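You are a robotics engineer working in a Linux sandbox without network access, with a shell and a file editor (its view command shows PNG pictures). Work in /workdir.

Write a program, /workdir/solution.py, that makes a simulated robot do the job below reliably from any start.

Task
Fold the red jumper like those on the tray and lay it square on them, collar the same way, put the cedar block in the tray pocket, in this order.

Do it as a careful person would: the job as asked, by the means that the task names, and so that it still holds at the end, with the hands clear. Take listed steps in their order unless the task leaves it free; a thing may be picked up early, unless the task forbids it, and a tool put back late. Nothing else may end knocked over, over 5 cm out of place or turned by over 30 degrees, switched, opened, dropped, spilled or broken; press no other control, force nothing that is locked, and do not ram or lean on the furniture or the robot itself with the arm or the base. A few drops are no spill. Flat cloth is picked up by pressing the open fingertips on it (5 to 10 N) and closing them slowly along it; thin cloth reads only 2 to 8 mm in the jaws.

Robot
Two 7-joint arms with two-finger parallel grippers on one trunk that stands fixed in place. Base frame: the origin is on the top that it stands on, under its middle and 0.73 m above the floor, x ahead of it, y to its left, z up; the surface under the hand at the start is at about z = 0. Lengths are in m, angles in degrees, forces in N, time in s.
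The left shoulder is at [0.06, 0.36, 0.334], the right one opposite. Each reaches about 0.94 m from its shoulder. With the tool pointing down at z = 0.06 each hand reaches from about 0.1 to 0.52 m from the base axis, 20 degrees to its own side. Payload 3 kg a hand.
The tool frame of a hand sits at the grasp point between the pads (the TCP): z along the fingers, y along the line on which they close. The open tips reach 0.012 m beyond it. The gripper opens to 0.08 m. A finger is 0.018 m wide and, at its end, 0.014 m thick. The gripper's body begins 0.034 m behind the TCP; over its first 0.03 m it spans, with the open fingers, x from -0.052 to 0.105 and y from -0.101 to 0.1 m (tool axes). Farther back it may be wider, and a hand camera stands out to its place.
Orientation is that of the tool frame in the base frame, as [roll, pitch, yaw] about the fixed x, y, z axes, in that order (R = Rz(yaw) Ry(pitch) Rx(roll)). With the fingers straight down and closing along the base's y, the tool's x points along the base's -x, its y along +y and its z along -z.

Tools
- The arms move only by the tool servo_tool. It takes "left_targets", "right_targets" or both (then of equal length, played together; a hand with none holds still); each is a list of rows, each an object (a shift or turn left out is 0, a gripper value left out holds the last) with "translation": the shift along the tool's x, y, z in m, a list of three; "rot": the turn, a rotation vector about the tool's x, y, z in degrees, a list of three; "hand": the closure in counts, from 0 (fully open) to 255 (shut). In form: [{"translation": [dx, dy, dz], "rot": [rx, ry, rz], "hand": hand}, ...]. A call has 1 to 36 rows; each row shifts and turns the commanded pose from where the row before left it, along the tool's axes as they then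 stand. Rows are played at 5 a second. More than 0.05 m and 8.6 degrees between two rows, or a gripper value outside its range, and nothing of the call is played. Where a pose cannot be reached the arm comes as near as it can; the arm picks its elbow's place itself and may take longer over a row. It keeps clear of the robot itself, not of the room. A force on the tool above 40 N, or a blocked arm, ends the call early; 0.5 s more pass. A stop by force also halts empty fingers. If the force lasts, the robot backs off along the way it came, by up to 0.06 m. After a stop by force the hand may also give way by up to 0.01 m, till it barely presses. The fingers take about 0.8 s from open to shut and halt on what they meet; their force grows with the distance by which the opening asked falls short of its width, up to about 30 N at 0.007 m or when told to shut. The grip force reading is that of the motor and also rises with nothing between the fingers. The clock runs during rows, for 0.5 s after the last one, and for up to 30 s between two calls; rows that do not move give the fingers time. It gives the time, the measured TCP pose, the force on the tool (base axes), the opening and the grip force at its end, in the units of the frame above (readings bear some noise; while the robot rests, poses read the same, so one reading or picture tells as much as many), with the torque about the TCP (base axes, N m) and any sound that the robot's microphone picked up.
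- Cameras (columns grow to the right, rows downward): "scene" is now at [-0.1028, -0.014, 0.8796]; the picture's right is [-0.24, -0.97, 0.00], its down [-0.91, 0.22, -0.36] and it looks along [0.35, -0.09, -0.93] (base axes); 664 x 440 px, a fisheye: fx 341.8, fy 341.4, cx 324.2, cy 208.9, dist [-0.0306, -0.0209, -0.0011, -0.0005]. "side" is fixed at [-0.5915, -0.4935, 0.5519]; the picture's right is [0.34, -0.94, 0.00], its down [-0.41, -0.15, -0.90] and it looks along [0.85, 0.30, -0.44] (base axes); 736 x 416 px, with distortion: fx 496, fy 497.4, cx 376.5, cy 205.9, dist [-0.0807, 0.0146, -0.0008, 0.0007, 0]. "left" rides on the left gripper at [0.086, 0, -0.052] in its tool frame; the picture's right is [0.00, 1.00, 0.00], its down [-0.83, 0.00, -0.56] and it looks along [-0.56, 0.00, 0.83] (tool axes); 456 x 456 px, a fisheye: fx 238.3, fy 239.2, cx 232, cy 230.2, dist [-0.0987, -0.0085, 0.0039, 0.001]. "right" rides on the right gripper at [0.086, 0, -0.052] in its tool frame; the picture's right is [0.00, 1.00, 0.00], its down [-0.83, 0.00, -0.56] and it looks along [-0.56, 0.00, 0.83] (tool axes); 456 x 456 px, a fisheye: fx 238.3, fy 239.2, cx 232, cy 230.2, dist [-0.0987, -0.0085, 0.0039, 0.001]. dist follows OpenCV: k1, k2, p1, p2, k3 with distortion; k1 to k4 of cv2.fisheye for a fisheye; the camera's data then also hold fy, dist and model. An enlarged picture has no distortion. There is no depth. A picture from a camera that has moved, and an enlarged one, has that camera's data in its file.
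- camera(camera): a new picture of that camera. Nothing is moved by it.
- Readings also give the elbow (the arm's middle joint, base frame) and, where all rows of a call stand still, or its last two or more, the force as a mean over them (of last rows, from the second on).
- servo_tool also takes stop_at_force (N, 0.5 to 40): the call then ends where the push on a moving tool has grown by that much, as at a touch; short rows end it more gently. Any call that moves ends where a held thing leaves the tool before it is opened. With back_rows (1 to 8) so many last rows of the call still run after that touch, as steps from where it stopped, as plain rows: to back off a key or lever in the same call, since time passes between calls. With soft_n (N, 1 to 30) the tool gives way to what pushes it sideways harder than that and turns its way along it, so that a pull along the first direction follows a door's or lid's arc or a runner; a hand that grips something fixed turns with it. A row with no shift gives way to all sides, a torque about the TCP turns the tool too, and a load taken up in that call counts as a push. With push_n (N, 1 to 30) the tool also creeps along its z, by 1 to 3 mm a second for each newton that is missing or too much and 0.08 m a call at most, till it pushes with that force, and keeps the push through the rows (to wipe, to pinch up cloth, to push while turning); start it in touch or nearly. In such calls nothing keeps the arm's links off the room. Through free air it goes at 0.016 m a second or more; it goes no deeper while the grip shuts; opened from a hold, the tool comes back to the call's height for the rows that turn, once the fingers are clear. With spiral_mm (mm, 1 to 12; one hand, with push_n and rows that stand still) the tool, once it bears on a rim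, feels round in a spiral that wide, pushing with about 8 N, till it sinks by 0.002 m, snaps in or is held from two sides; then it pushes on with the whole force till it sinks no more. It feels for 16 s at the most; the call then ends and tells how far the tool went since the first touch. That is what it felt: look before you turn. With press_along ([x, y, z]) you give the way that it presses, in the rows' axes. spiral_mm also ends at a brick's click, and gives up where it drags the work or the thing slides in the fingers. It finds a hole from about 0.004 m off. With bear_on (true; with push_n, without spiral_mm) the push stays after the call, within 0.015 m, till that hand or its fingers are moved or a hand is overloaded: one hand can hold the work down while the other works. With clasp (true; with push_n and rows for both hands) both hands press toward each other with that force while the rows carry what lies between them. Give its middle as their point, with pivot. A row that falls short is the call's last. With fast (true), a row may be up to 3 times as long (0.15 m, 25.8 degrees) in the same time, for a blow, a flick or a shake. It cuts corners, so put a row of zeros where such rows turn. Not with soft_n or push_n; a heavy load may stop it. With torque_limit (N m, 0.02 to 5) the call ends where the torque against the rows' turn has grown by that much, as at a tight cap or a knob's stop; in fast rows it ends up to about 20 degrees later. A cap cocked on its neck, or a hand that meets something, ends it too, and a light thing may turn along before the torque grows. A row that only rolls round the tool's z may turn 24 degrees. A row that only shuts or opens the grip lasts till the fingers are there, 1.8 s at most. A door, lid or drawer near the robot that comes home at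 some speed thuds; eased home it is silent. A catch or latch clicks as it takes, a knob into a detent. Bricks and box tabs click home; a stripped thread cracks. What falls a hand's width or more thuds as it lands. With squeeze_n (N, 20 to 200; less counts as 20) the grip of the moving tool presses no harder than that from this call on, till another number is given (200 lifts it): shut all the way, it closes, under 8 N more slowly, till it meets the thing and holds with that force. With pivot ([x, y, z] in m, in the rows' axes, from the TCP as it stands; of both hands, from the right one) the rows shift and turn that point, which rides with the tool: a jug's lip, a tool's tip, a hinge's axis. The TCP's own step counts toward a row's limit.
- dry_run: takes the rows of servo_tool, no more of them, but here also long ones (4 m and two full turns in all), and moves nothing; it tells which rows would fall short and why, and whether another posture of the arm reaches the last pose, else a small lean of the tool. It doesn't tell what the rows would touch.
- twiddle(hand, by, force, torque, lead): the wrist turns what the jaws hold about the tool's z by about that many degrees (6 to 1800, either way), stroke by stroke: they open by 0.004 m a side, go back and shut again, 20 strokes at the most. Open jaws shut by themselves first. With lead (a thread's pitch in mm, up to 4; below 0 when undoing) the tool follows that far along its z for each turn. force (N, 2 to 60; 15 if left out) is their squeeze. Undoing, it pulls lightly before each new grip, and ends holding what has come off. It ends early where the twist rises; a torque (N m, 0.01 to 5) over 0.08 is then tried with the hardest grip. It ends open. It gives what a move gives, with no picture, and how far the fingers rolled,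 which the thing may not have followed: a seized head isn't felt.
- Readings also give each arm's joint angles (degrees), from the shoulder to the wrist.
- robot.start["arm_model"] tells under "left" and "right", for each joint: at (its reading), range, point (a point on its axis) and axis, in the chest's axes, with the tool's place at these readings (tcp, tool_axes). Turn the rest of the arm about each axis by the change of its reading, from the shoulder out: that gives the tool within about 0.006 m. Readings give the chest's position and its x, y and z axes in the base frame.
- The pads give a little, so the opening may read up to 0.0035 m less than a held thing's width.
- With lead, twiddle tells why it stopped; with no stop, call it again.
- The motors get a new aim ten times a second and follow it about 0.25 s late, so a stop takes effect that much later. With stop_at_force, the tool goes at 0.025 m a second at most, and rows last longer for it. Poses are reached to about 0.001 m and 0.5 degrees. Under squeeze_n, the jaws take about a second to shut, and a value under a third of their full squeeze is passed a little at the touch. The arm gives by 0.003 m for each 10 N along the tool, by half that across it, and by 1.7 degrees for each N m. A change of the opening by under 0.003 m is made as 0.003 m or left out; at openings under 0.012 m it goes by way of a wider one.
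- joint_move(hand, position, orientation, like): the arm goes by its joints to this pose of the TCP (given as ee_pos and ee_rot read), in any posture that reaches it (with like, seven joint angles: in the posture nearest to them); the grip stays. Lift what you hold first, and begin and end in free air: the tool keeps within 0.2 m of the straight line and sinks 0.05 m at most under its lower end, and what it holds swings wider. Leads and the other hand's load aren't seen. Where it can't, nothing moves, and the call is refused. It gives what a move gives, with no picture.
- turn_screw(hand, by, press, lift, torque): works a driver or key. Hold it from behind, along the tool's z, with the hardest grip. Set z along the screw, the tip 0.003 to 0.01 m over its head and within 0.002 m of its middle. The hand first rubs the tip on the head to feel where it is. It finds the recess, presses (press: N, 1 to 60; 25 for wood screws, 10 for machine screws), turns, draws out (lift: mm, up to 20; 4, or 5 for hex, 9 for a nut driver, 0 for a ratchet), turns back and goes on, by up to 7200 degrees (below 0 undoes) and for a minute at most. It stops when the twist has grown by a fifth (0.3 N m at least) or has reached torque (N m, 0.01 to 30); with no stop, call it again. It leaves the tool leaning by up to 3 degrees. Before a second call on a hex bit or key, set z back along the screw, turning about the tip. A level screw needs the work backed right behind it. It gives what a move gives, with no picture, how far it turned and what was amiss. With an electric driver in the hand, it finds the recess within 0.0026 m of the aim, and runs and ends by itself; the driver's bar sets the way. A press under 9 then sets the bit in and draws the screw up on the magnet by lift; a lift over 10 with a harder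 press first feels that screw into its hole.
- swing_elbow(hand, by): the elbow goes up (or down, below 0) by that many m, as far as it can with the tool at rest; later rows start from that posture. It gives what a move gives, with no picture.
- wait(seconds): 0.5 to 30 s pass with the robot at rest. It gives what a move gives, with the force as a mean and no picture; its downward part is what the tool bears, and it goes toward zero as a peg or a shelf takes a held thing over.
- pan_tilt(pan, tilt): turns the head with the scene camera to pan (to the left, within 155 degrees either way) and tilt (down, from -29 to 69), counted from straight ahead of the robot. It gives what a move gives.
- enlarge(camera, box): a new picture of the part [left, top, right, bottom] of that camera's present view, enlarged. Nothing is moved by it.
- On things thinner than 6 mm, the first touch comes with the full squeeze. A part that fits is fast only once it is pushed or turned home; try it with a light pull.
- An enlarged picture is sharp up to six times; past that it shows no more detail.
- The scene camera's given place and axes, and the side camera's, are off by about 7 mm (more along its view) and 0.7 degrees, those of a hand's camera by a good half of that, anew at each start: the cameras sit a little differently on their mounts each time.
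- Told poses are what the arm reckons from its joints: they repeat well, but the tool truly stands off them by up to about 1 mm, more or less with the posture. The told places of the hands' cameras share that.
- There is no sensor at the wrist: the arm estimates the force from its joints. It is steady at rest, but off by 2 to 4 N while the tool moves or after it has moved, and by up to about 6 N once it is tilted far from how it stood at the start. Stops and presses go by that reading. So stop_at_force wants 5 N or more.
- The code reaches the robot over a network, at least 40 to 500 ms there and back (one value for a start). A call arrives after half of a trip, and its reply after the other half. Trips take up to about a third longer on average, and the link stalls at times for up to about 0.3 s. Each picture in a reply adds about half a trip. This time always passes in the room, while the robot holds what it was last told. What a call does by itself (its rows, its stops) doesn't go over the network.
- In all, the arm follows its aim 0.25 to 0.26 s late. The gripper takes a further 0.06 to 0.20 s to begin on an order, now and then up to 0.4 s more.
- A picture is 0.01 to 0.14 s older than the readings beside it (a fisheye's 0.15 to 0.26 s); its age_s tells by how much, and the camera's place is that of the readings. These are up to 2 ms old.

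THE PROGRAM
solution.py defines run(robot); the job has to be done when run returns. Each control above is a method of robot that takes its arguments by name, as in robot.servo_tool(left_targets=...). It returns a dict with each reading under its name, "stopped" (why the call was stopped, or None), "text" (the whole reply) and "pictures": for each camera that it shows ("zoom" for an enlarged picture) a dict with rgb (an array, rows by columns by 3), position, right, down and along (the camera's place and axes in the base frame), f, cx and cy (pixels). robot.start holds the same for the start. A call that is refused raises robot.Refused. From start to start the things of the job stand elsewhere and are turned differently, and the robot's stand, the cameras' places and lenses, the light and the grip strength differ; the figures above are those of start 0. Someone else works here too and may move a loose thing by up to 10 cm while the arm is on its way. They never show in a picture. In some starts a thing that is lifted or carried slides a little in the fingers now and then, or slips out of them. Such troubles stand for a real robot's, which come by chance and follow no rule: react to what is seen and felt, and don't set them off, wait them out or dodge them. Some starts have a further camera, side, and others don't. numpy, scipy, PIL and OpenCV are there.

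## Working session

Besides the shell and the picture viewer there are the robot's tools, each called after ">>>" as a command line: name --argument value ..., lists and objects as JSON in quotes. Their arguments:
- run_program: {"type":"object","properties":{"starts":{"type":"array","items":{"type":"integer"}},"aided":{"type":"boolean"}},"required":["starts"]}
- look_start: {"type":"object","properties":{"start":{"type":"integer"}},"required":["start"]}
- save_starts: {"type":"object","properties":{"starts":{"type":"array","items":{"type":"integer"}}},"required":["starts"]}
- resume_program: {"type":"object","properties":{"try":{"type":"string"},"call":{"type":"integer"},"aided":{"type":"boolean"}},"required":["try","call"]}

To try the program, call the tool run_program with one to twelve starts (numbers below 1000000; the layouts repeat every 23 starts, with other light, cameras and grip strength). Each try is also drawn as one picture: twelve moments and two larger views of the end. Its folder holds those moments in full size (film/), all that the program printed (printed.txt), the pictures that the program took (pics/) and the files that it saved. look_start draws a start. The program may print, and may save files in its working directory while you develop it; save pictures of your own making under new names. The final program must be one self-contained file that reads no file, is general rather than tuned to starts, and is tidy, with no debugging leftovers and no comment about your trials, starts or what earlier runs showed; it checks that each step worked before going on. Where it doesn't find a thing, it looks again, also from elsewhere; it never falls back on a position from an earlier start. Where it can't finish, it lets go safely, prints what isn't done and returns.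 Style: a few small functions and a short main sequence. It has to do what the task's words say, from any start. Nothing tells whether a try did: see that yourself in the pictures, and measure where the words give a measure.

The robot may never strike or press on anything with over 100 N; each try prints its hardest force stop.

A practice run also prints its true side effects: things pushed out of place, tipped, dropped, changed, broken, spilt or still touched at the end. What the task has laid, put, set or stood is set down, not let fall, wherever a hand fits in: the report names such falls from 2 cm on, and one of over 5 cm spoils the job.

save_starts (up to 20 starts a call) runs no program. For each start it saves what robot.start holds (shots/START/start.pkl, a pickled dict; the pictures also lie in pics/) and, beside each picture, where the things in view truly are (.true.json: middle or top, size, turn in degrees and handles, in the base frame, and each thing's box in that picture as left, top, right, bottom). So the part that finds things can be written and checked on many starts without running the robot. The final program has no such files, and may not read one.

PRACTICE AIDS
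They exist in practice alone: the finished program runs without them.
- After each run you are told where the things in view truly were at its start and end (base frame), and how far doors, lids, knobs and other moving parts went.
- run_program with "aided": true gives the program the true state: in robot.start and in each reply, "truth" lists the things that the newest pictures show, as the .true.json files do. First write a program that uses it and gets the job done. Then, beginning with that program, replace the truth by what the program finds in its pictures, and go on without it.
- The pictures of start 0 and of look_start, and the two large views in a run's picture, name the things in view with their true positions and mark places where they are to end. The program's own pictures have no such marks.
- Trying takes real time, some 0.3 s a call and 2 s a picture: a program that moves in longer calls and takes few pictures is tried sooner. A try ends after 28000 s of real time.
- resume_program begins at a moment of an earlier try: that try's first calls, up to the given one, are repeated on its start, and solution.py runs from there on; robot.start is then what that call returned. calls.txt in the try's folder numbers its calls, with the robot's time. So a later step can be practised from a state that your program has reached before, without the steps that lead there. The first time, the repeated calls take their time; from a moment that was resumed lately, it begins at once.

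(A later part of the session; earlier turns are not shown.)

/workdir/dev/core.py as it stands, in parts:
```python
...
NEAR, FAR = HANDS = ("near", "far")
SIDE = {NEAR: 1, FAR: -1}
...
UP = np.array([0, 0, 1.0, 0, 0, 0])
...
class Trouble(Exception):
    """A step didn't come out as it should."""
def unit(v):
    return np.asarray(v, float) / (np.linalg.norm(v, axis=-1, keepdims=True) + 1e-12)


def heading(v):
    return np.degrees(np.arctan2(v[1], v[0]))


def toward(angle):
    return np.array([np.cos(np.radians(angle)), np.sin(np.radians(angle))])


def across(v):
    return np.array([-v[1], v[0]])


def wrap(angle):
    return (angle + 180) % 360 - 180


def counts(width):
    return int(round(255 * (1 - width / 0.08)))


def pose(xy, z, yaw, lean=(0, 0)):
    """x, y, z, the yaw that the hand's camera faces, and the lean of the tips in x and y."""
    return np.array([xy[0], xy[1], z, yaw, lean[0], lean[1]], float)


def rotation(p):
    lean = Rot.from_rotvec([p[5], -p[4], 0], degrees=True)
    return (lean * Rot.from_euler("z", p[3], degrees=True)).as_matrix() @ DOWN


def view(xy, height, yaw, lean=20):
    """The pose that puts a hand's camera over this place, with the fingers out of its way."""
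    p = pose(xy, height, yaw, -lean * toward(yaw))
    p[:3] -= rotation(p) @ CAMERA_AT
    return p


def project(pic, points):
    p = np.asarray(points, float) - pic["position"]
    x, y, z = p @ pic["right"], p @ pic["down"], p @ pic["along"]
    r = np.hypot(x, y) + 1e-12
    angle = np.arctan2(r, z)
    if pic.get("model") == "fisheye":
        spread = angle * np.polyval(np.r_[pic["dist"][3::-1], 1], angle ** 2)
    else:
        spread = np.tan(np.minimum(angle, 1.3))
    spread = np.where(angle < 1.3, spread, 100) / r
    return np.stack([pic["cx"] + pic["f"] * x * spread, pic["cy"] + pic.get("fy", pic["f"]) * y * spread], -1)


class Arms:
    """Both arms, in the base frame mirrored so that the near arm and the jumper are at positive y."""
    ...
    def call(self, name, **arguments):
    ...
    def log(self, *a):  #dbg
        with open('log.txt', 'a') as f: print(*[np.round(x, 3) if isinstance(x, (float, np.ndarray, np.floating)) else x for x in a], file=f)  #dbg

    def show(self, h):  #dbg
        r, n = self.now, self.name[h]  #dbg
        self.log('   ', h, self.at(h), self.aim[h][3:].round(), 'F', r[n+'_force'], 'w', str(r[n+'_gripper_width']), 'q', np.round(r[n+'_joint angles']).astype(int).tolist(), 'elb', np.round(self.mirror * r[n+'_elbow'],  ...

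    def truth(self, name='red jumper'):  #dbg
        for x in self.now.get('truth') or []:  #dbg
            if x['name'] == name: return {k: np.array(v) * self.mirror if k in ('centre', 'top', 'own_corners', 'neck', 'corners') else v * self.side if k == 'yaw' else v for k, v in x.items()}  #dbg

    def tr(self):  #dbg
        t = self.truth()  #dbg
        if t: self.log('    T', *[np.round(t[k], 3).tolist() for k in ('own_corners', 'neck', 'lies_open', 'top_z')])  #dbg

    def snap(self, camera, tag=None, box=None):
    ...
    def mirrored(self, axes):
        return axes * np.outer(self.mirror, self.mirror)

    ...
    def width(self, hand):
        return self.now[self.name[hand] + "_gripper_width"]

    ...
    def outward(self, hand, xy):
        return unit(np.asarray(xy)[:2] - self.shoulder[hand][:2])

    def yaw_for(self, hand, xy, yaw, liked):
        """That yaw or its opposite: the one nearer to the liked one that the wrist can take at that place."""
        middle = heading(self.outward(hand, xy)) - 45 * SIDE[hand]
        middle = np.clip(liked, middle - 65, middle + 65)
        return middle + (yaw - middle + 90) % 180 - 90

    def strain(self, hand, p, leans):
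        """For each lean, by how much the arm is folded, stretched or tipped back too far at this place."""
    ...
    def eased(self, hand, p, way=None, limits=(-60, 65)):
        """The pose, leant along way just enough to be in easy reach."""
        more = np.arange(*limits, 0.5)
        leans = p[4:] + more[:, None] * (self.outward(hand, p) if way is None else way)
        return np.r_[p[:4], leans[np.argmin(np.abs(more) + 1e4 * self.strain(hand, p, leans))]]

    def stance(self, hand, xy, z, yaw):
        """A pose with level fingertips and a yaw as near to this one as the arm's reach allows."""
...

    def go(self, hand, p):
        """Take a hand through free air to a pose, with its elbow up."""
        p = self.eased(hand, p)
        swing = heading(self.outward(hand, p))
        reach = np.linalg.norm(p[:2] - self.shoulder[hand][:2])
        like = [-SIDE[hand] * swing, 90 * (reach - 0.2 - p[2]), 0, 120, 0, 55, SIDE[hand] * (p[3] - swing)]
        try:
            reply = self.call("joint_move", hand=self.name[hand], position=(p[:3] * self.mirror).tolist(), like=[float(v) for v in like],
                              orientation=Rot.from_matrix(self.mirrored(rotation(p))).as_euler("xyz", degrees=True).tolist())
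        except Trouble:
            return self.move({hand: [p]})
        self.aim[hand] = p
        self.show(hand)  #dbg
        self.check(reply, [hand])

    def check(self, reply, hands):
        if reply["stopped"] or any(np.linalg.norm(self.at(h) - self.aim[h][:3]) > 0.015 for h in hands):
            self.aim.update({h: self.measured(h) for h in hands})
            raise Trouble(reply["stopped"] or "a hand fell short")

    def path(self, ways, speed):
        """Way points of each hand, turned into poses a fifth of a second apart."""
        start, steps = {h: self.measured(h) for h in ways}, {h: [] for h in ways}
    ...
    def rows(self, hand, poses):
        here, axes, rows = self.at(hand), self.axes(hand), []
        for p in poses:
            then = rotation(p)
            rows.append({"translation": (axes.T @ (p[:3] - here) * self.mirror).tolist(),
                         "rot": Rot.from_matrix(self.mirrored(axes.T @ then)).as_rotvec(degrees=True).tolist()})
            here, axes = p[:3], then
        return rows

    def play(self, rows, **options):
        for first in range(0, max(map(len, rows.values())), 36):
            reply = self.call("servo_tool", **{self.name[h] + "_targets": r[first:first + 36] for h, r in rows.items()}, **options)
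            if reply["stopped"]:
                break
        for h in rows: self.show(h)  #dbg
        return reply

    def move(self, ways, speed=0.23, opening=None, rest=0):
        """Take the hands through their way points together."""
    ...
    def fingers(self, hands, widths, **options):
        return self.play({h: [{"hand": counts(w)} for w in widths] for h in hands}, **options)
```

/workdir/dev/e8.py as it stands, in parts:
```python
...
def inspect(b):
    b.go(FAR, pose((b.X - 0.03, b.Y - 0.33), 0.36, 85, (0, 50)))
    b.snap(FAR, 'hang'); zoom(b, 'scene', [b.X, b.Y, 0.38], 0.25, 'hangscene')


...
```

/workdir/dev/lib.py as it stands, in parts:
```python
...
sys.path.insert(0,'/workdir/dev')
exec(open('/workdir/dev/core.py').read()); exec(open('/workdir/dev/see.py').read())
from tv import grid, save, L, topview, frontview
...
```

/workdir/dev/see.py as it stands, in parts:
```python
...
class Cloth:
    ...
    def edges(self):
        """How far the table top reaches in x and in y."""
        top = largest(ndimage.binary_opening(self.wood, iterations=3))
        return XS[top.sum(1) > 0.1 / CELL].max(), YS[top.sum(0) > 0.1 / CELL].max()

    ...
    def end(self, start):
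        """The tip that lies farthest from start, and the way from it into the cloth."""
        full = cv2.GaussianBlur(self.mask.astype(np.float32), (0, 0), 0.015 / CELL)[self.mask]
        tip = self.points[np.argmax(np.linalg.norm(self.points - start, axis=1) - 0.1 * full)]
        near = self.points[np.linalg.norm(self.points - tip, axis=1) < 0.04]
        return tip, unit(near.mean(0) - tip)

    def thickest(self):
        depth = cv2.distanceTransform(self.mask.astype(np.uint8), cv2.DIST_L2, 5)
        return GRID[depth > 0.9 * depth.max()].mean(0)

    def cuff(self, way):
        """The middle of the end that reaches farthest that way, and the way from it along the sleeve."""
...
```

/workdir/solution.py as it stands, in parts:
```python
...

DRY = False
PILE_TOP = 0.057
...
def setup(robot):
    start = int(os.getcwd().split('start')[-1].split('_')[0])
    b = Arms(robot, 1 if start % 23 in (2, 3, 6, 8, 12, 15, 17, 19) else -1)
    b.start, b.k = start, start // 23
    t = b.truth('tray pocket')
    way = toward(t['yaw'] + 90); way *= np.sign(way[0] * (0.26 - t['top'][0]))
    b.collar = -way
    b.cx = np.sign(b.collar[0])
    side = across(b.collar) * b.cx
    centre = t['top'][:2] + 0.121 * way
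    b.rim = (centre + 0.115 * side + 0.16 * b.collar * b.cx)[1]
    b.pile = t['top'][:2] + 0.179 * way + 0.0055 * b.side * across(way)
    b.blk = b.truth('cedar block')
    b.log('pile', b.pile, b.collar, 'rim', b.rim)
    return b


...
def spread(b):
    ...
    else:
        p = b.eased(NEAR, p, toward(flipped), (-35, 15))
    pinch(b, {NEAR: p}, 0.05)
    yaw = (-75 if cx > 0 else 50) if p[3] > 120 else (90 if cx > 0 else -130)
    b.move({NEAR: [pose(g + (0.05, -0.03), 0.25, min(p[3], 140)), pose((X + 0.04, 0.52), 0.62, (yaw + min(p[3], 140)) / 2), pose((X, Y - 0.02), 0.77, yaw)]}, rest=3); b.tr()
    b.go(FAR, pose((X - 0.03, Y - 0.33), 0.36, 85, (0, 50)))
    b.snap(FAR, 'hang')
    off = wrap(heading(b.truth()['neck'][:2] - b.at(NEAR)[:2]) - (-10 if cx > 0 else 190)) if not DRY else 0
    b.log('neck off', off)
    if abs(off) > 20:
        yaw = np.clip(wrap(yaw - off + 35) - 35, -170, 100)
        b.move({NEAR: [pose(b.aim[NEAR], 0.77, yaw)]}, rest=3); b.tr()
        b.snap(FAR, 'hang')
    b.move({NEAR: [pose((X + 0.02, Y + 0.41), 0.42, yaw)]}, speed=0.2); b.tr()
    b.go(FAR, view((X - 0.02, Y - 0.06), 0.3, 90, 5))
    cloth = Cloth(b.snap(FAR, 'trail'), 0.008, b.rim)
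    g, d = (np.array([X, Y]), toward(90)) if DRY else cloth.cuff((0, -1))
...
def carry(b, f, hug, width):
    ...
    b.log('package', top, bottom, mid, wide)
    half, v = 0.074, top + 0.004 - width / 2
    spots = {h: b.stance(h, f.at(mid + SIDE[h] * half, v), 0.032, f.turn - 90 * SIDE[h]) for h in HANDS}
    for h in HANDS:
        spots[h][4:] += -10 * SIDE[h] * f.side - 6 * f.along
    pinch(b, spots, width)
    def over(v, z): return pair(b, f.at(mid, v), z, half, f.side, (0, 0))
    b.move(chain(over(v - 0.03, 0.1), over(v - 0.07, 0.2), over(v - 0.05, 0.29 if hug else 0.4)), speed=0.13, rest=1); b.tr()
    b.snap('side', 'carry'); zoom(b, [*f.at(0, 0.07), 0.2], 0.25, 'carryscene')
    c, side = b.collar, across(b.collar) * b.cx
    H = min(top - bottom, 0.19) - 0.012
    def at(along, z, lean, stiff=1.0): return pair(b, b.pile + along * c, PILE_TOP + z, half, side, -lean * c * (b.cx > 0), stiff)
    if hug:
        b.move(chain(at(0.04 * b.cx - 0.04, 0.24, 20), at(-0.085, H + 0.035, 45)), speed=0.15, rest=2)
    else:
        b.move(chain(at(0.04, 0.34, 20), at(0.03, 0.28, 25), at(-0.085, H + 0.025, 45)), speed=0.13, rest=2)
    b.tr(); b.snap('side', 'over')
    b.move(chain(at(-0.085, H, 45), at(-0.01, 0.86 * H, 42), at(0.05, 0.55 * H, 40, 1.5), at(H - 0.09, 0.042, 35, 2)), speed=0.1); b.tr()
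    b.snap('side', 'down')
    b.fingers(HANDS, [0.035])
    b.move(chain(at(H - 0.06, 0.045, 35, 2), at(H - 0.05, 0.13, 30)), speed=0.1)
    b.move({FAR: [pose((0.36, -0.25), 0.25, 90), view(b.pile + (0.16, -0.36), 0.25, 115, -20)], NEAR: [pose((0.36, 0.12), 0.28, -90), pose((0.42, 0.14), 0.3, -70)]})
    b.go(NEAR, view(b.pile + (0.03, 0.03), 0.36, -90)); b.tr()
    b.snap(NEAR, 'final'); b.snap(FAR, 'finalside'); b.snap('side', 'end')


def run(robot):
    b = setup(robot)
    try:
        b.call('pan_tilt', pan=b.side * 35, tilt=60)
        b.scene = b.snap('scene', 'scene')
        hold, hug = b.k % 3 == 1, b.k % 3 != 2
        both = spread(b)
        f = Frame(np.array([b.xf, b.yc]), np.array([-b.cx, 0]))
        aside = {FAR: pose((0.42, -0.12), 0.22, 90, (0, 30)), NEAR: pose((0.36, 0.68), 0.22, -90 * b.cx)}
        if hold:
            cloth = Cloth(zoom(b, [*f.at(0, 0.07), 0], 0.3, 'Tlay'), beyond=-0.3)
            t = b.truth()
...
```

View /workdir/tmp/a.png

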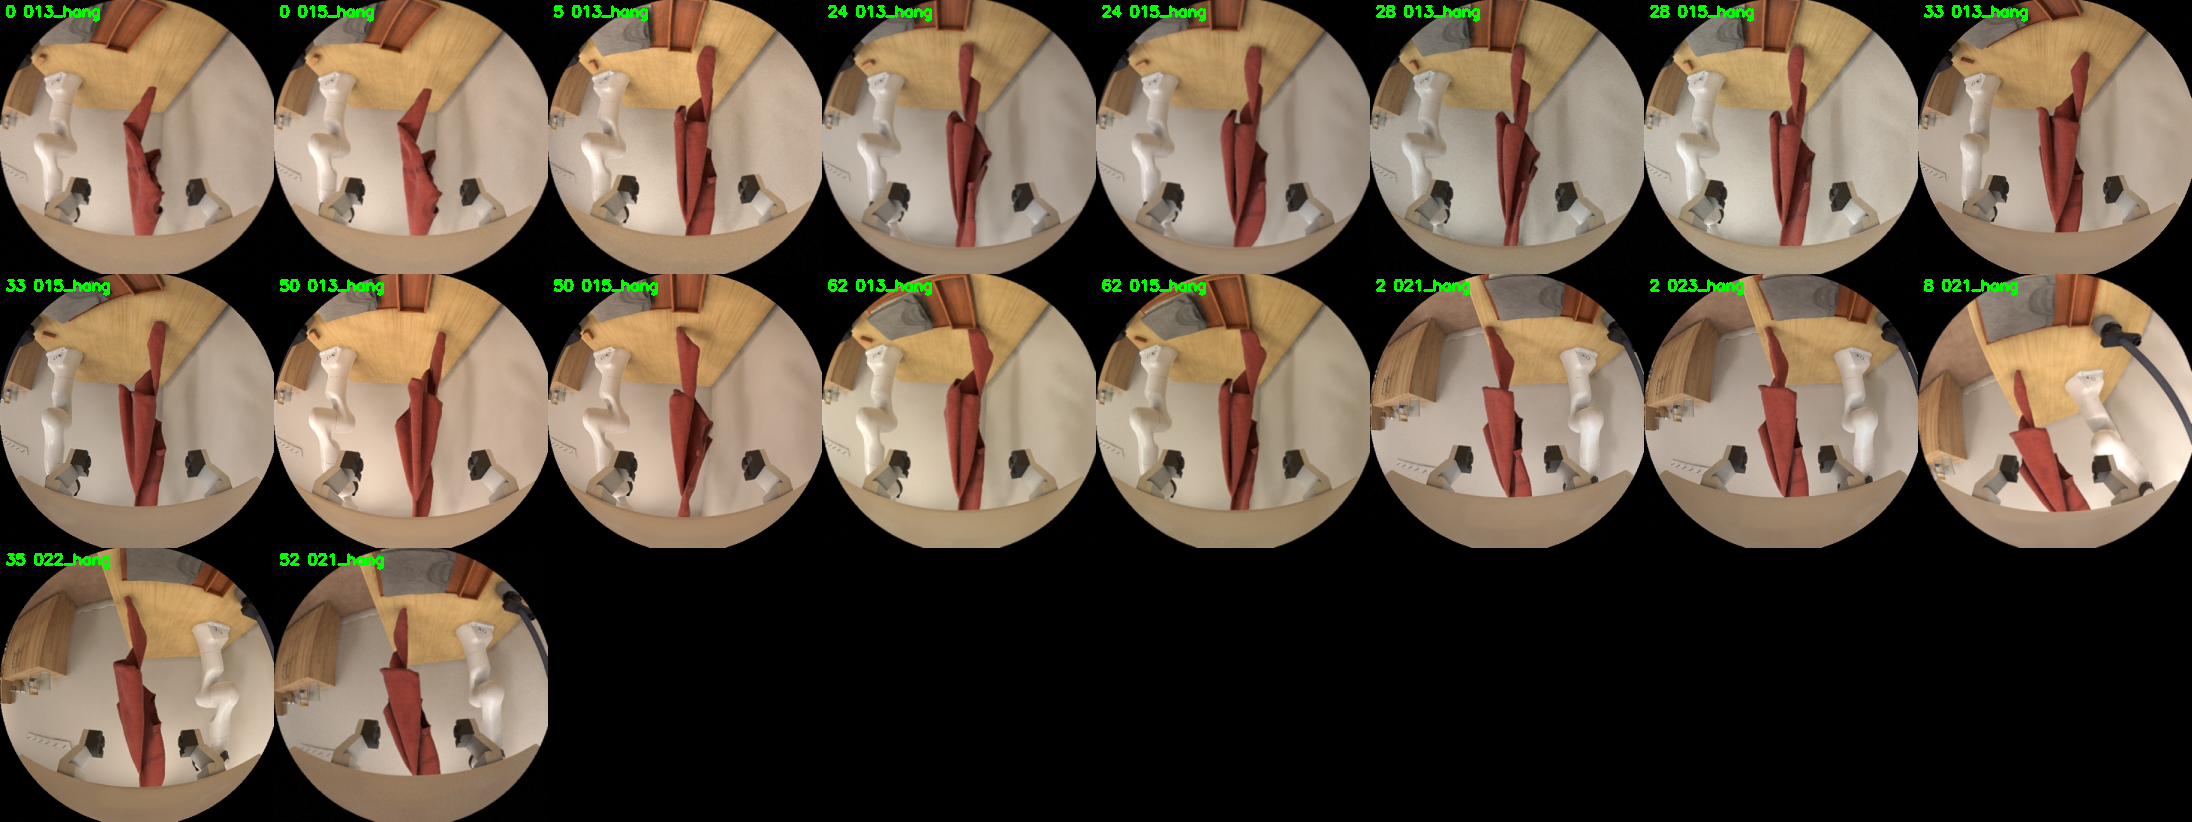

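View /workdir/tmp/m.png

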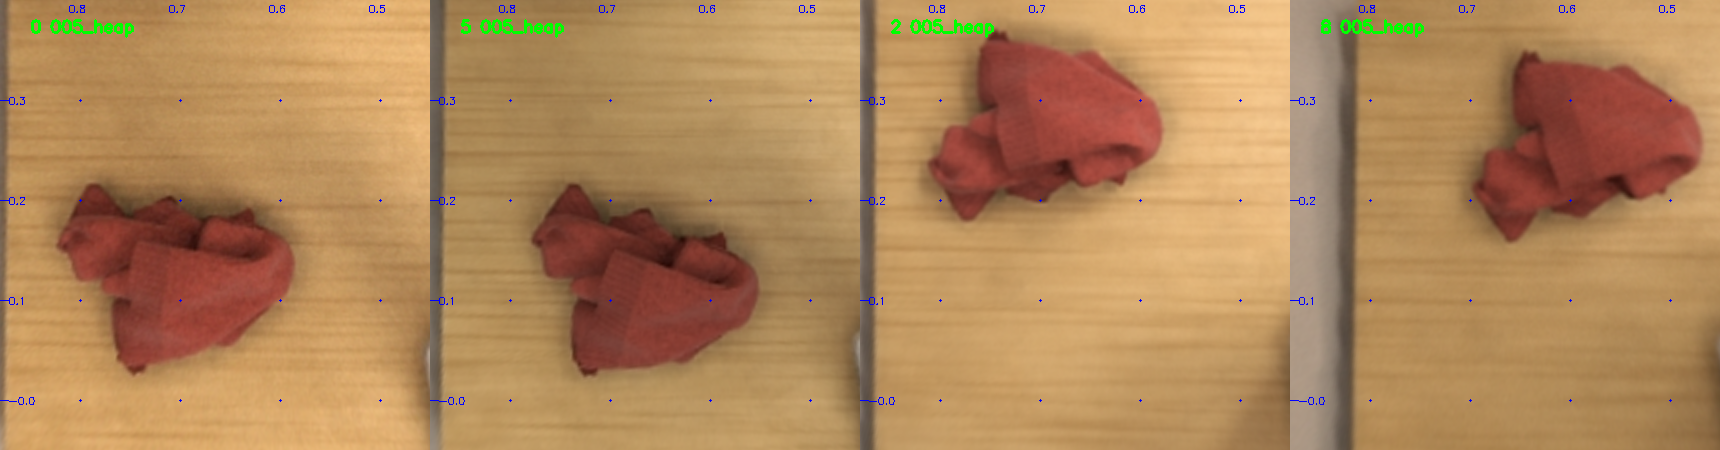

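```bash
cd /workdir && python3 - <<'E'
s=open('dev/core.py').read()
old=s[s.index('    def go(self, hand, p):'):s.index('    def check(self')]
new='''    def go(self, hand, p):
        """Take a hand through free air to a pose, with its elbow up; near the wall it keeps to straight lines."""
        def inboard(q):
            return self.eased(hand, pose((self.wall - 0.2, q[1]), max(q[2], 0.2), q[3])) if q[0] > self.wall - 0.17 else q
        if self.aim[hand][0] > self.wall - 0.17:
            self.move({hand: [inboard(self.aim[hand])]})
        via = self.eased(hand, inboard(p))
        swing = heading(self.outward(hand, via))
        reach = np.linalg.norm(via[:2] - self.shoulder[hand][:2])
        like = [-SIDE[hand] * swing, 90 * (reach - 0.2 - via[2]), 0, 120, 0, 55, SIDE[hand] * (via[3] - swing)]
        try:
            reply = self.call("joint_move", hand=self.name[hand], position=(via[:3] * self.mirror).tolist(), like=[float(v) for v in like],
                              orientation=Rot.from_matrix(self.mirrored(rotation(via))).as_euler("xyz", degrees=True).tolist())
        except Trouble:
            return self.move({hand: [p]})
        self.aim[hand] = via
        self.show(hand)  #dbg
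        self.check(reply, [hand])
        if p[0] > via[0]:
            self.move({hand: [p]})

'''
s=s.replace(old,new)
open('dev/core.py','w').write(s)
E
cat > dev/e10.py <<'E'


DRY = False
PILE_TOP = 0.057


def low(z):
    return max(z, 0.09) if DRY else z


def pinch(b, spots, width=0.04, floor=0.0, rows=6):
    for h, p in spots.items():
        b.go(h, p + 0.09 * UP)
    if DRY:
        b.move({h: [p + UP * (0.07 if p[1] > 0.45 else 0.01)] for h, p in spots.items()}, opening=width)
        return b.fingers(list(spots), [0])
    for attempt in range(2):
        b.move({h: [p] for h, p in spots.items()}, opening=width)
        b.play({h: [{"translation": [0, 0, 0]}] * (rows + 3 * attempt) for h in spots}, push_n=7)
        bare = {h: b.at(h)[2] < floor + 0.0138 - 0.0008 * attempt for h in spots}
        r = b.play({h: [{"translation": [0, 0, -0.003 * bare[h]]}, {"hand": counts(width * 0.6)}, {"hand": counts(width * 0.3)}, {"hand": 255}] for h in spots})
        if r['stopped']:
            b.fingers(list(spots), [0])
        spots = {h: p for h, p in spots.items() if b.width(h) < 0.001}
        if not spots:
            return
        b.log('MISSED', list(spots))
        b.move({h: [p + 0.03 * UP] for h, p in spots.items()}, opening=width)
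    raise Trouble('missed')


def let_go(b, hands, width=0.035):
    b.fingers(hands, [width])
    b.move({h: [b.aim[h] + 0.09 * UP] for h in hands})


def look(b, xy, tag, height=0.42, z=0.003):
    b.go(NEAR, view(xy, height, 0))
    b.tr()
    return Cloth(b.snap(NEAR, tag), z, beyond=-0.3)


def zoom(b, point, half, tag):
    pic = b.scene
    u, v = project(pic, point)
    h = pic['f'] * half / np.linalg.norm(np.array(point) - pic['position'])
    H, W = pic['rgb'].shape[:2]
    return b.snap('scene', tag, [max(u - h, 0), max(v - h, 0), min(u + h, W), min(v + h, H)])


def setup(robot):
    start = int(os.getcwd().split('start')[-1].split('_')[0])
    b = Arms(robot, 1 if start % 23 in (2, 3, 6, 8, 12, 15, 17, 19) else -1)
    b.start, b.k = start, start // 23
    t = b.truth('tray pocket')
    way = toward(t['yaw'] + 90); way *= np.sign(way[0] * (0.26 - t['top'][0]))
    b.collar = -way
    b.cx = np.sign(b.collar[0])
    side = across(b.collar) * b.cx
    centre = t['top'][:2] + 0.121 * way
    b.rim = (centre + 0.115 * side + 0.16 * b.collar * b.cx)[1]
    b.pile = t['top'][:2] + 0.179 * way + 0.0055 * b.side * across(way)
    b.blk = b.truth('cedar block')
    b.log('pile', b.pile, b.collar, 'rim', b.rim)
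    return b


def park(b):
    p = b.blk['centre'][:2]
    yaw = b.yaw_for(FAR, p, b.blk['yaw'], 45)
    b.go(FAR, view(p, 0.25, yaw))
    for _ in range(3):
        b.snap(FAR, 'block')
        t = b.truth('cedar block')
        if _ and np.linalg.norm(t['centre'][:2] - p) < 0.004: break
        p = t['centre'][:2]; yaw = b.yaw_for(FAR, p, t['yaw'], 45)
        b.move({FAR: [pose(p, 0.055, yaw)]}, opening=0.06)
    b.move({FAR: [pose(p, 0.018, yaw)]}); b.fingers([FAR], [0])
    q = b.stance(FAR, np.array([b.edge - 0.06, -0.38]), 0.019, 0)
    b.move({FAR: [b.aim[FAR] + 0.09 * UP, q + 0.09 * UP, q]})
    let_go(b, [FAR], 0.06)


def chain(*w):
    return {h: [p[h] for p in w] for h in w[0]}


def spread(b):
    cx = b.cx
    b.go(FAR, pose((0.4, -0.15), 0.25, 90))
    cloth = look(b, (0.25, 0.6), 'heap', 0.45)
    b.edge, b.end = cloth.edges()
    b.log('edges', b.edge, b.end)
    if cx > 0:
        b.wall = b.edge + 0.008
    if b.blk['centre'][0] > 0.15:
        park(b)
    X, Y = min(0.44, b.edge - 0.06), max(0.2, b.rim + 0.08)
    cloth = Cloth(cloth.pic, 0.005, 0.3)
    tip, d = cloth.end(cloth.thickest())
    g = tip + 0.009 * d
    flipped = min((heading(d) + 90) % 180 + 90, heading(b.outward(NEAR, g)) + 110)
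    p = pose(g, 0.019, flipped)
    if b.strain(NEAR, p, p[None, 4:])[0] > 0.02:
        p = b.stance(NEAR, g, 0.019, b.yaw_for(NEAR, g, heading(d), 45))
    else:
        p = b.eased(NEAR, p, toward(flipped), (-35, 15))
    pinch(b, {NEAR: p}, 0.045)
    yaw = (-80 if cx > 0 else 45) if p[3] > 120 else (90 if cx > 0 else -130)
    b.move({NEAR: [pose(g + (0.05, -0.03), 0.25, min(p[3], 140)), pose((X + 0.04, 0.52), 0.62, (yaw + min(p[3], 140)) / 2), pose((X, Y - 0.02), 0.78, yaw)]}, rest=3); b.tr()
    b.go(FAR, pose((X - 0.03, Y - 0.33), 0.36, 85, (0, 50)))
    b.snap(FAR, 'hang'); zoom(b, [X, Y, 0.35], 0.25, 'hangscene')
    off = wrap(heading(b.truth()['neck'][:2] - b.at(NEAR)[:2]) - (-10 if cx > 0 else 190)) if not DRY else 0
    b.log('neck off', off)
    if abs(off) > 50:
        yaw = np.clip(wrap(yaw - off + 35) - 35, -170, 100)
        b.move({NEAR: [pose(b.aim[NEAR], 0.78, yaw)]}, rest=3); b.tr()
        b.snap(FAR, 'hang')
    b.move({NEAR: [pose((X + 0.02, Y + 0.41), 0.42, yaw)]}, speed=0.2); b.tr()
    b.go(FAR, view((X - 0.02, Y - 0.06), 0.3, 90, 5))
    cloth = Cloth(b.snap(FAR, 'trail'), 0.008, b.rim)
    g, d = (np.array([X, Y]), toward(90)) if DRY else cloth.cuff((0, -1))
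    b.log('cuff', g, d)
    pinch(b, {FAR: b.stance(FAR, g, 0.019, b.yaw_for(FAR, g, heading(d), 90))}, 0.05)
    b.yc = max(b.rim + 0.15, 0.26)
    first, last = (0.25, b.edge - 0.055) if cx > 0 else (b.edge + 0.08, b.edge - 0.275)
    def both(part, z, half=0.345, lean=0, over=0):
        x = first + part * (last - first)
        return {NEAR: pose((x, b.yc + half), low(z), yaw, (lean, 0)), FAR: pose((x, b.yc - half), max(low(z), over), 90, (lean, 10))}
    b.move({NEAR: [pose((X, 0.66), 0.42, yaw), pose((X - 0.02, b.yc + 0.33), 0.40, yaw)],
            FAR: [pose((X, 0.14), 0.25, 90, (0, 15)), pose((X - 0.02, b.yc - 0.33), 0.40, 90, (0, 20))]})
    b.move(chain(both(0, 0.34)), rest=2); b.tr(); zoom(b, [first, b.yc, 0.2], 0.25, 'T')
    wall, over = (35, 0) if cx > 0 else (0, 0.1)
    b.move(chain(both(0.07, 0.26), both(0.7, 0.115, lean=wall * 0.6, over=0.115), both(1, 0.06, lean=wall, over=over)), speed=0.15); b.tr()
    down = both(0.84, 0.025, 0.33)
    if cx < 0:
        down[FAR][:3] = (b.pile[0] - 0.045, min(b.yc - 0.33, b.pile[1] + 0.045), low(PILE_TOP + 0.025))
    b.move(chain(down), speed=0.12)
    let_go(b, HANDS)
    return Frame(np.array([last - 0.07 * cx, b.yc]), np.array([-cx, 0]))


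class Frame:
    def __init__(self, origin, along):
        self.origin, self.along = origin, unit(along)
        self.side = across(self.along) * np.sign(self.along[0])
        self.turn = heading(self.side) - 90

    def at(self, u, v):
        return self.origin + u * self.side + v * self.along

    def of(self, points):
        return (points - self.origin) @ np.array([self.side, self.along]).T


def ends(uv, u):
    return np.percentile(uv[np.abs(uv[:, 0] - u) < 0.015, 1], [1, 99])


def survey(b, f, tag, first=True):
    cloth = look(b, f.at(0, 0.09), tag)
    if DRY:
        return (f, 0.19, cloth) if first else (Frame(f.at(0, -0.03), f.along), 0.17, cloth)
    for _ in range(2):
        uv = f.of(cloth.points)
        (a0, a1), (b0, b1) = ends(uv, -0.07), ends(uv, 0.07)
        hem = uv[(uv[:, 1] > (a1 + b1) / 2 - 0.035) & (np.abs(uv[:, 0]) < 0.19), 0]
        left, right = np.percentile(hem, [1, 99])
        f = Frame(f.at(first * (left + right) / 2, (a0 + b0) / 2), f.along - first * f.side * (b0 - a0) / 0.14)
    b.log('survey', f.origin, 'turn', f.turn, 'length', a1 - a0, b1 - b0, 'wide', right - left, 'neck', f.of(b.truth()['neck'][:2]), 'caps', f.of(b.truth()['own_corners'][2:, :2]).ravel())
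    return f, (a1 + b1 - a0 - b0) / 2, cloth


def pair(b, middle, z, half, side, liked=(0, 0), stiff=1.0, yaws=None):
    leans = np.mgrid[-55:56:2.5, -40:41:2.5].reshape(2, -1).T
    yaws = yaws or {h: heading(side) - 180 * (h == NEAR) for h in HANDS}
    poses = {h: pose(middle + SIDE[h] * half * side, z, yaws[h], -10 * SIDE[h] * side) for h in HANDS}
    cost = np.linalg.norm((leans - liked) * (stiff, 1), axis=1) + 1e4 * sum(b.strain(h, p, leans + p[4:]) for h, p in poses.items())
    return {h: p + np.r_[0, 0, 0, 0, leans[np.argmin(cost)]] for h, p in poses.items()}


def level_hem(b, f, length):
    half = 0.104
    spots = {h: b.stance(h, f.at(SIDE[h] * half, length - 0.014), 0.019, f.turn - 90 * SIDE[h]) for h in HANDS}
    spots[FAR][4:] += 12 * toward(spots[FAR][3])
    pinch(b, spots, 0.036)
    def both(v, z):
        return pair(b, f.at(0, v), low(z), half, f.side, yaws={h: spots[h][3] for h in HANDS})
    b.move(chain(both(0.11, 0.14), both(0.01, 0.185), both(-0.04, 0.145)), speed=0.13); b.tr()
    zoom(b, [*f.at(0, 0.07), 0], 0.22, 'open')
    b.move(chain(both(0.04, 0.12), both(0.1, 0.065), both(0.122, 0.026)), speed=0.13); b.tr()
    let_go(b, HANDS, 0.03)


def fold(b, f, cloth, s, hug):
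    g, d = (f.at(s * 0.32, 0.0 if s > 0 or b.cx > 0 else 0.06), f.side) if DRY else cloth.cuff(s * f.side)
    floor = PILE_TOP if np.abs(g - b.pile).max() < 0.1 else 0
    if floor and not DRY:
        g, d = Cloth(cloth.pic, floor + 0.005, -0.3).cuff(s * f.side)
    h = FAR if s < 0 and np.linalg.norm(f.at(0.07, -0.04) - b.shoulder[FAR][:2]) < 0.8 else NEAR
    b.log('cuff', h, g, d, floor)
    if h == FAR:
        b.go(NEAR, pose((0.36, 0.68), 0.22, 0))
    elif s < 0:
        b.go(FAR, pose((0.4, -0.36), 0.22, 45))
    pinch(b, {h: b.stance(h, g, floor + 0.019, b.yaw_for(h, g, heading(d), -90 * b.cx if h == NEAR else 90))}, 0.05, floor)
    yaw = b.aim[h][3]
    turn = np.clip(yaw + 120 * s * b.cx, *((-180, 85) if h == NEAR else (-40, 250))) - yaw
    if not hug:
        turn *= 0.6
    def at(u, v, z, part):
        xy = f.at(s * u, v)
        p = b.eased(h, pose(xy, low(z), yaw + part * turn, ((-35 if h == FAR else -50) * (b.cx < 0 and xy[1] > 0.1 and xy[0] < 0.3) * min(1, z / 0.15), 0)))
        p[:3] -= 0.012 * rotation(p)[:, 2]
        return p
    b.move({h: [at(0.26, -0.015, 0.13, 0.1), at(0.1, -0.025, 0.205, 0.4), at(-0.065, -0.03, 0.18, 0.6)]}, speed=0.15); b.tr()
    zoom(b, [*f.at(0, 0.07), 0], 0.22, 'peel')
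    way = [at(-0.095, 0.03, 0.11, 0.8), at(-0.08, 0.1, 0.06, 1), at(-0.06, 0.135, 0.022, 1)] if hug else [at(-0.06, -0.03, 0.12, 0.8), at(-0.02, -0.07, 0.02, 1)]
    b.move({h: way}, speed=0.12); b.tr()
    let_go(b, [h], 0.03)
    if h == FAR:
        b.go(FAR, pose((0.42, -0.12), 0.22, 90, (0, 30)))


def carry(b, f, length, hug, width):
    cloth = look(b, f.at(0, 0.09), 'two', z=0.012)
    top, mid, wide = 0.17, 0.0, 0.19
    if not DRY:
        uv = f.of(cloth.points)
        top = min((ends(uv, -0.06)[1] + ends(uv, 0.06)[1]) / 2, length + 0.008)
        left, right = np.percentile(uv[(uv[:, 1] > 0.07) & (uv[:, 1] < 0.12), 0], [1, 99])
        mid, wide = (left + right) / 2, right - left
    b.log('package', top, mid, wide)
    half, v = 0.072, top + 0.003 - width / 2
    spots = {h: b.stance(h, f.at(mid + SIDE[h] * half, v), 0.028, f.turn - 90 * SIDE[h]) for h in HANDS}
    for h in HANDS:
        spots[h][4:] += -10 * SIDE[h] * f.side - 8 * f.along
    pinch(b, spots, width, rows=10)
    def over(v, z): return pair(b, f.at(mid, v), z, half, f.side)
    b.move(chain(over(v - 0.03, 0.1), over(v - 0.07, 0.2), over(v - 0.05, 0.28 if hug else 0.4)), speed=0.13, rest=1); b.tr()
    b.snap('side', 'carry'); zoom(b, [*f.at(0, 0.07), 0.2], 0.25, 'carryscene')
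    c, side = b.collar, across(b.collar) * b.cx
    H = top - 0.017
    def at(along, z, stiff=1.0):
        xy = b.pile + along * c
        return pair(b, xy, PILE_TOP + z, half, side, (-np.clip((0.22 - xy[0]) * 400, 0, 45) * (b.cx > 0), 0), stiff)
    if hug:
        b.move(chain(at(0.04 * b.cx - 0.04, 0.23), at(-0.098, H + 0.03)), speed=0.15, rest=2)
    else:
        b.move(chain(at(0.03, 0.34)), speed=0.15, rest=2); b.snap('side', 'dangle')
        b.move(chain(at(0.02, 0.28), at(-0.098, H + 0.025)), speed=0.13, rest=1)
    b.tr(); b.snap('side', 'over')
    b.move(chain(at(-0.098, H), at(-0.08, H - 0.018), at(-0.03, H - 0.055), at(0.02, 0.06, 1.5), at(top / 2 - 0.028, 0.04, 2)), speed=0.1); b.tr()
    b.snap('side', 'down'); zoom(b, [*b.pile, 0.08], 0.17, 'downscene')
    b.fingers(HANDS, [0.04])
    b.move(chain(at(top / 2 - 0.02, 0.07, 2), at(top / 2 - 0.02, 0.14)), speed=0.1)
    b.move({FAR: [pose((0.36, -0.25), 0.25, 90), view(b.pile + (0.16, -0.36), 0.25, 115, -20)], NEAR: [pose((0.36, 0.12), 0.28, -90), pose((0.42, 0.14), 0.3, -70)]})
    b.go(NEAR, view(b.pile + (0.03, 0.03), 0.36, -90)); b.tr()
    b.snap(NEAR, 'final'); b.snap(FAR, 'finalside'); b.snap('side', 'end')


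def run(robot):
    b = setup(robot)
    try:
        b.call('pan_tilt', pan=b.side * 35, tilt=60)
        b.scene = b.snap('scene', 'scene')
        hug = b.k % 3 != 2
        f = spread(b)
        aside = pose((0.42, -0.12), 0.22, 90, (0, 30))
        b.go(FAR, aside)
        f, length, cloth = survey(b, f, 'Tlay')
        level_hem(b, f, length)
        b.go(FAR, aside)
        f, length, cloth = survey(b, f, 'hem', False)
        fold(b, f, cloth, -1, hug)
        fold(b, f, cloth, 1, hug)
        carry(b, f, length, hug, 0.06 if b.k % 3 == 0 else 0.07)
    except Exception as e:
        import traceback
        b.log('TROUBLE', traceback.format_exc()[-600:])
        b.snap('side', 'end'); b.snap('scene', 'end')
E
cat dev/core.py dev/see.py dev/e10.py | sed 's/^DRY = False/DRY = True/' > solution.py; python3 -c "import solution"; python3 - <<'E'
import glob,json
for s in range(23):
    fs=glob.glob(f'/workdir/shots/{s}/pics/*.true.json')
    d={}
    for f in fs:
        for t in json.load(open(f))['things']: d[t['name']]=t
    print(s,d['tray pocket']['top'][:2],d['tray pocket']['yaw'],d.get('folded grey jumper',{}).get('centre'),d['cedar block']['centre'][:2])
E
```

```text
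0 [0.372, -0.019] -111.0 None [0.006, -0.122]
1 [0.369, 0.094] -90.0 None [0.013, -0.156]
2 [0.141, -0.059] 96.0 [0.319, -0.034, 0.044] [0.408, 0.178]
3 [0.12, -0.032] 83.0 [0.299, -0.048, 0.044] [0.371, 0.134]
4 [0.391, 0.06] -89.0 None [0.0, -0.117]
5 [0.383, -0.03] -93.0 [0.204, -0.025, 0.044] [0.004, -0.183]
6 [0.151, -0.033] 86.0 [0.33, -0.039, 0.044] [0.404, 0.185]
7 [0.368, -0.014] -92.0 None [-0.001, -0.14]
8 [0.112, -0.125] 88.0 [0.291, -0.126, 0.044] [0.339, 0.055]
9 [0.35, 0.006] -91.0 [0.171, 0.002, 0.044] [0.031, -0.15]
10 [0.365, 0.146] -64.0 None [0.033, -0.135]
11 [0.378, 0.045] -110.0 None [0.017, -0.133]
12 [0.134, -0.065] 85.0 [0.313, -0.076, 0.044] [0.37, 0.164]
13 [0.384, -0.019] -83.0 [0.206, -0.046, 0.044] [0.006, -0.107]
14 [0.396, -0.024] -78.0 None [0.034, -0.174]
15 [0.139, -0.088] 100.0 [0.315, -0.053, 0.044] [0.373, 0.129]
16 [0.388, -0.046] -78.0 None [-0.004, -0.185]
17 [0.157, -0.036] 88.0 [0.337, -0.038, 0.044] [0.378, 0.134]
18 [0.368, 0.154] -69.0 None [0.013, -0.188]
19 [0.111, -0.036] 87.0 [0.29, -0.041, 0.044] [0.376, 0.154]
20 [0.367, 0.058] -105.0 None [0.015, -0.164]
21 [0.377, 0.033] -77.0 None [-0.004, -0.186]
22 [0.38, 0.025] -93.0 [0.201, 0.028, 0.044] [0.029, -0.136]
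```

>>> run_program --starts '[9,18,62,0,8,65,17]' --aided true

```text
start 9: the program ran to its end; ended at 177 s after 89 calls; force stops 0; side effects: none; picture: runs/018_start9/film.png
truly, at the start (base frame, m): red jumper middle [0.181, -0.647, 0.023], its own corners (two of the hem, then the upper outer ends) [[0.169, -0.578, 0.003], [0.24, -0.756, 0.003], [0.163, -0.717, 0.035], [0.159, -0.62, 0.001]], the middle of its top edge [0.241, -0.666, 0.004], 19% lying open; cedar block middle [0.031, -0.15, 0.011], turned 177.0 degrees; tray pocket top [0.35, 0.006, 0.006], turned -91.0 degrees; knitwear tray middle [0.229, 0.007, 0.015], turned -91.0 degrees; folded grey jumper middle [0.171, 0.002, 0.044], turned -89.0 degrees; folded cream jumper middle [0.177, 0.01, 0.019], turned -92.0 degrees
truly, at the end (base frame, m): red jumper middle [0.181, -0.647, 0.023], its own corners (two of the hem, then the upper outer ends) [[0.169, -0.578, 0.003], [0.24, -0.756, 0.003], [0.163, -0.717, 0.035], [0.159, -0.62, 0.001]], the middle of its top edge [0.241, -0.666, 0.004], 19% lying open; cedar block middle [0.031, -0.15, 0.011], turned 177.0 degrees; tray pocket top [0.35, 0.006, 0.006], turned -91.0 degrees; folded grey jumper middle [0.171, 0.002, 0.044], turned -89.0 degrees; folded cream jumper middle [0.177, 0.01, 0.019], turned -92.0 degrees; knitwear tray middle [0.229, 0.007, 0.015], turned -91.0 degrees

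start 18: the program ran to its end; ended at 170 s after 86 calls; force stops 0; side effects: none; picture: runs/018_start18/film.png
truly, at the start (base frame, m): red jumper middle [0.098, -0.665, 0.023], its own corners (two of the hem, then the upper outer ends) [[0.056, -0.609, 0.003], [0.201, -0.735, 0.003], [0.114, -0.735, 0.035], [0.067, -0.651, 0.001]], the middle of its top edge [0.161, -0.654, 0.004], 19% lying open; cedar block middle [0.013, -0.188, 0.011], turned -63.0 degrees; tray pocket top [0.368, 0.154, 0.006], turned -69.0 degrees
truly, at the end (base frame, m): red jumper middle [0.098, -0.665, 0.023], its own corners (two of the hem, then the upper outer ends) [[0.056, -0.609, 0.003], [0.201, -0.735, 0.003], [0.114, -0.735, 0.035], [0.067, -0.651, 0.001]], the middle of its top edge [0.161, -0.654, 0.004], 19% lying open; cedar block middle [0.013, -0.188, 0.011], turned -63.0 degrees; tray pocket top [0.368, 0.154, 0.006], turned -69.0 degrees; folded grey jumper middle [0.202, 0.086, 0.044], turned -68.0 degrees; folded cream jumper middle [0.202, 0.105, 0.019], turned -71.0 degrees; knitwear tray middle [0.254, 0.111, 0.015], turned -69.0 degrees

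start 62: the program ran to its end; ended at 138 s after 65 calls; force stops 1, the hardest at 40 N; side effects: none; picture: runs/018_start62/film.png
truly, at the start (base frame, m): red jumper middle [0.064, -0.64, 0.023], its own corners (two of the hem, then the upper outer ends) [[0.052, -0.571, 0.003], [0.123, -0.749, 0.003], [0.046, -0.71, 0.035], [0.042, -0.613, 0.001]], the middle of its top edge [0.124, -0.659, 0.004], 18% lying open; cedar block middle [-0.004, -0.185, 0.011], turned 127.0 degrees; tray pocket top [0.388, -0.046, 0.006], turned -78.0 degrees; knitwear tray middle [0.269, -0.071, 0.015], turned -78.0 degrees; folded grey jumper middle [0.214, -0.089, 0.044], turned -77.0 degrees; folded cream jumper middle [0.215, -0.068, 0.019], turned -79.0 degrees
truly, at the end (base frame, m): red jumper middle [0.064, -0.64, 0.023], its own corners (two of the hem, then the upper outer ends) [[0.052, -0.571, 0.003], [0.123, -0.749, 0.003], [0.046, -0.71, 0.035], [0.042, -0.613, 0.001]], the middle of its top edge [0.124, -0.659, 0.004], 18% lying open; cedar block middle [-0.004, -0.185, 0.011], turned 127.0 degrees; tray pocket top [0.388, -0.046, 0.006], turned -78.0 degrees

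start 0: the program ran to its end; ended at 63 s after 34 calls; force stops 0; side effects: none; picture: runs/018_start0/film.png
truly, at the start (base frame, m): red jumper middle [0.144, -0.689, 0.023], its own corners (two of the hem, then the upper outer ends) [[0.121, -0.622, 0.003], [0.22, -0.787, 0.003], [0.138, -0.76, 0.035], [0.118, -0.665, 0.001]], the middle of its top edge [0.207, -0.698, 0.004], 19% lying open; cedar block middle [0.006, -0.122, 0.011], turned 39.0 degrees; tray pocket top [0.372, -0.019, 0.006], turned -111.0 degrees; knitwear tray middle [0.259, 0.025, 0.015], turned -111.0 degrees
truly, at the end (base frame, m): red jumper middle [0.144, -0.689, 0.023], its own corners (two of the hem, then the upper outer ends) [[0.121, -0.622, 0.003], [0.22, -0.787, 0.003], [0.138, -0.76, 0.035], [0.118, -0.665, 0.001]], the middle of its top edge [0.207, -0.698, 0.004], 19% lying open; cedar block middle [0.006, -0.122, 0.011], turned 39.0 degrees; tray pocket top [0.372, -0.019, 0.006], turned -111.0 degrees; knitwear tray middle [0.259, 0.025, 0.015], turned -111.0 degrees; folded grey jumper middle [0.203, 0.041, 0.044], turned -110.0 degrees; folded cream jumper middle [0.208, 0.046, 0.019], turned -113.0 degrees

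start 8: the program ran to its end; ended at 162 s after 89 calls; force stops 0; side effects: none; picture: runs/018_start8/film.png
truly, at the start (base frame, m): red jumper middle [0.258, 0.582, 0.023], its own corners (two of the hem, then the upper outer ends) [[0.291, 0.521, 0.003], [0.166, 0.667, 0.003], [0.252, 0.654, 0.035], [0.287, 0.564, 0.001]], the middle of its top edge [0.194, 0.581, 0.004], 19% lying open; cedar block middle [0.339, 0.055, 0.011], turned 35.0 degrees; tray pocket top [0.112, -0.125, 0.006], turned 88.0 degrees; folded grey jumper middle [0.291, -0.126, 0.044], turned 89.0 degrees; folded cream jumper middle [0.284, -0.133, 0.019], turned 87.0 degrees
truly, at the end (base frame, m): cedar block middle [0.353, -0.38, 0.011], turned 0.0 degrees; tray pocket top [0.112, -0.125, 0.006], turned 88.0 degrees; folded grey jumper middle [0.291, -0.126, 0.044], turned 89.0 degrees; folded cream jumper middle [0.284, -0.133, 0.019], turned 87.0 degrees; knitwear tray middle [0.233, -0.129, 0.015], turned 88.0 degrees

start 65: the program ran to its end; ended at 100 s after 58 calls; force stops 0; side effects: none; picture: runs/018_start65/film.png
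truly, at the start (base frame, m): red jumper middle [0.216, 0.577, 0.023], its own corners (two of the hem, then the upper outer ends) [[0.257, 0.52, 0.003], [0.114, 0.649, 0.003], [0.201, 0.647, 0.035], [0.248, 0.563, 0.001]], the middle of its top edge [0.153, 0.567, 0.004], 19% lying open; cedar block middle [0.376, 0.155, 0.011], turned 99.0 degrees; tray pocket top [0.111, -0.036, 0.006], turned 87.0 degrees; folded grey jumper middle [0.29, -0.041, 0.044], turned 88.0 degrees; folded cream jumper middle [0.282, -0.048, 0.019], turned 85.0 degrees
truly, at the end (base frame, m): red jumper middle [0.216, 0.577, 0.023], its own corners (two of the hem, then the upper outer ends) [[0.257, 0.52, 0.003], [0.114, 0.649, 0.003], [0.201, 0.647, 0.035], [0.248, 0.563, 0.001]], the middle of its top edge [0.153, 0.567, 0.004], 19% lying open; cedar block middle [0.402, -0.379, 0.011], turned 0.0 degrees; tray pocket top [0.111, -0.036, 0.006], turned 87.0 degrees; knitwear tray middle [0.232, -0.043, 0.015], turned 87.0 degrees; folded grey jumper middle [0.29, -0.041, 0.044], turned 88.0 degrees; folded cream jumper middle [0.282, -0.048, 0.019], turned 85.0 degrees; red spindle cap middle [0.228, 0.36, -0.294], turned 90.0 degrees; pale swift arm middle [0.303, 0.29, -0.299], turned 90.0 degrees

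start 17: the program ran to its end; ended at 160 s after 88 calls; force stops 0; side effects: none; picture: runs/018_start17/film.png
truly, at the start (base frame, m): red jumper middle [0.273, 0.594, 0.023], its own corners (two of the hem, then the upper outer ends) [[0.309, 0.534, 0.003], [0.177, 0.674, 0.003], [0.264, 0.665, 0.035], [0.303, 0.577, 0.001]], the middle of its top edge [0.209, 0.59, 0.004], 19% lying open; cedar block middle [0.378, 0.134, 0.011], turned -15.0 degrees; tray pocket top [0.157, -0.036, 0.006], turned 88.0 degrees; folded grey jumper middle [0.337, -0.038, 0.044], turned 89.0 degrees; folded cream jumper middle [0.329, -0.045, 0.019], turned 86.0 degrees; knitwear tray middle [0.279, -0.041, 0.015], turned 88.0 degrees
truly, at the end (base frame, m): red jumper middle [0.273, 0.594, 0.023], its own corners (two of the hem, then the upper outer ends) [[0.309, 0.534, 0.003], [0.177, 0.674, 0.003], [0.264, 0.665, 0.035], [0.303, 0.577, 0.001]], the middle of its top edge [0.209, 0.59, 0.004], 19% lying open; cedar block middle [0.418, -0.38, 0.011], turned 0.0 degrees; tray pocket top [0.157, -0.036, 0.006], turned 88.0 degrees; folded grey jumper middle [0.337, -0.038, 0.044], turned 89.0 degrees; folded cream jumper middle [0.329, -0.046, 0.019], turned 86.0 degrees; knitwear tray middle [0.279, -0.041, 0.015], turned 88.0 degrees
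```

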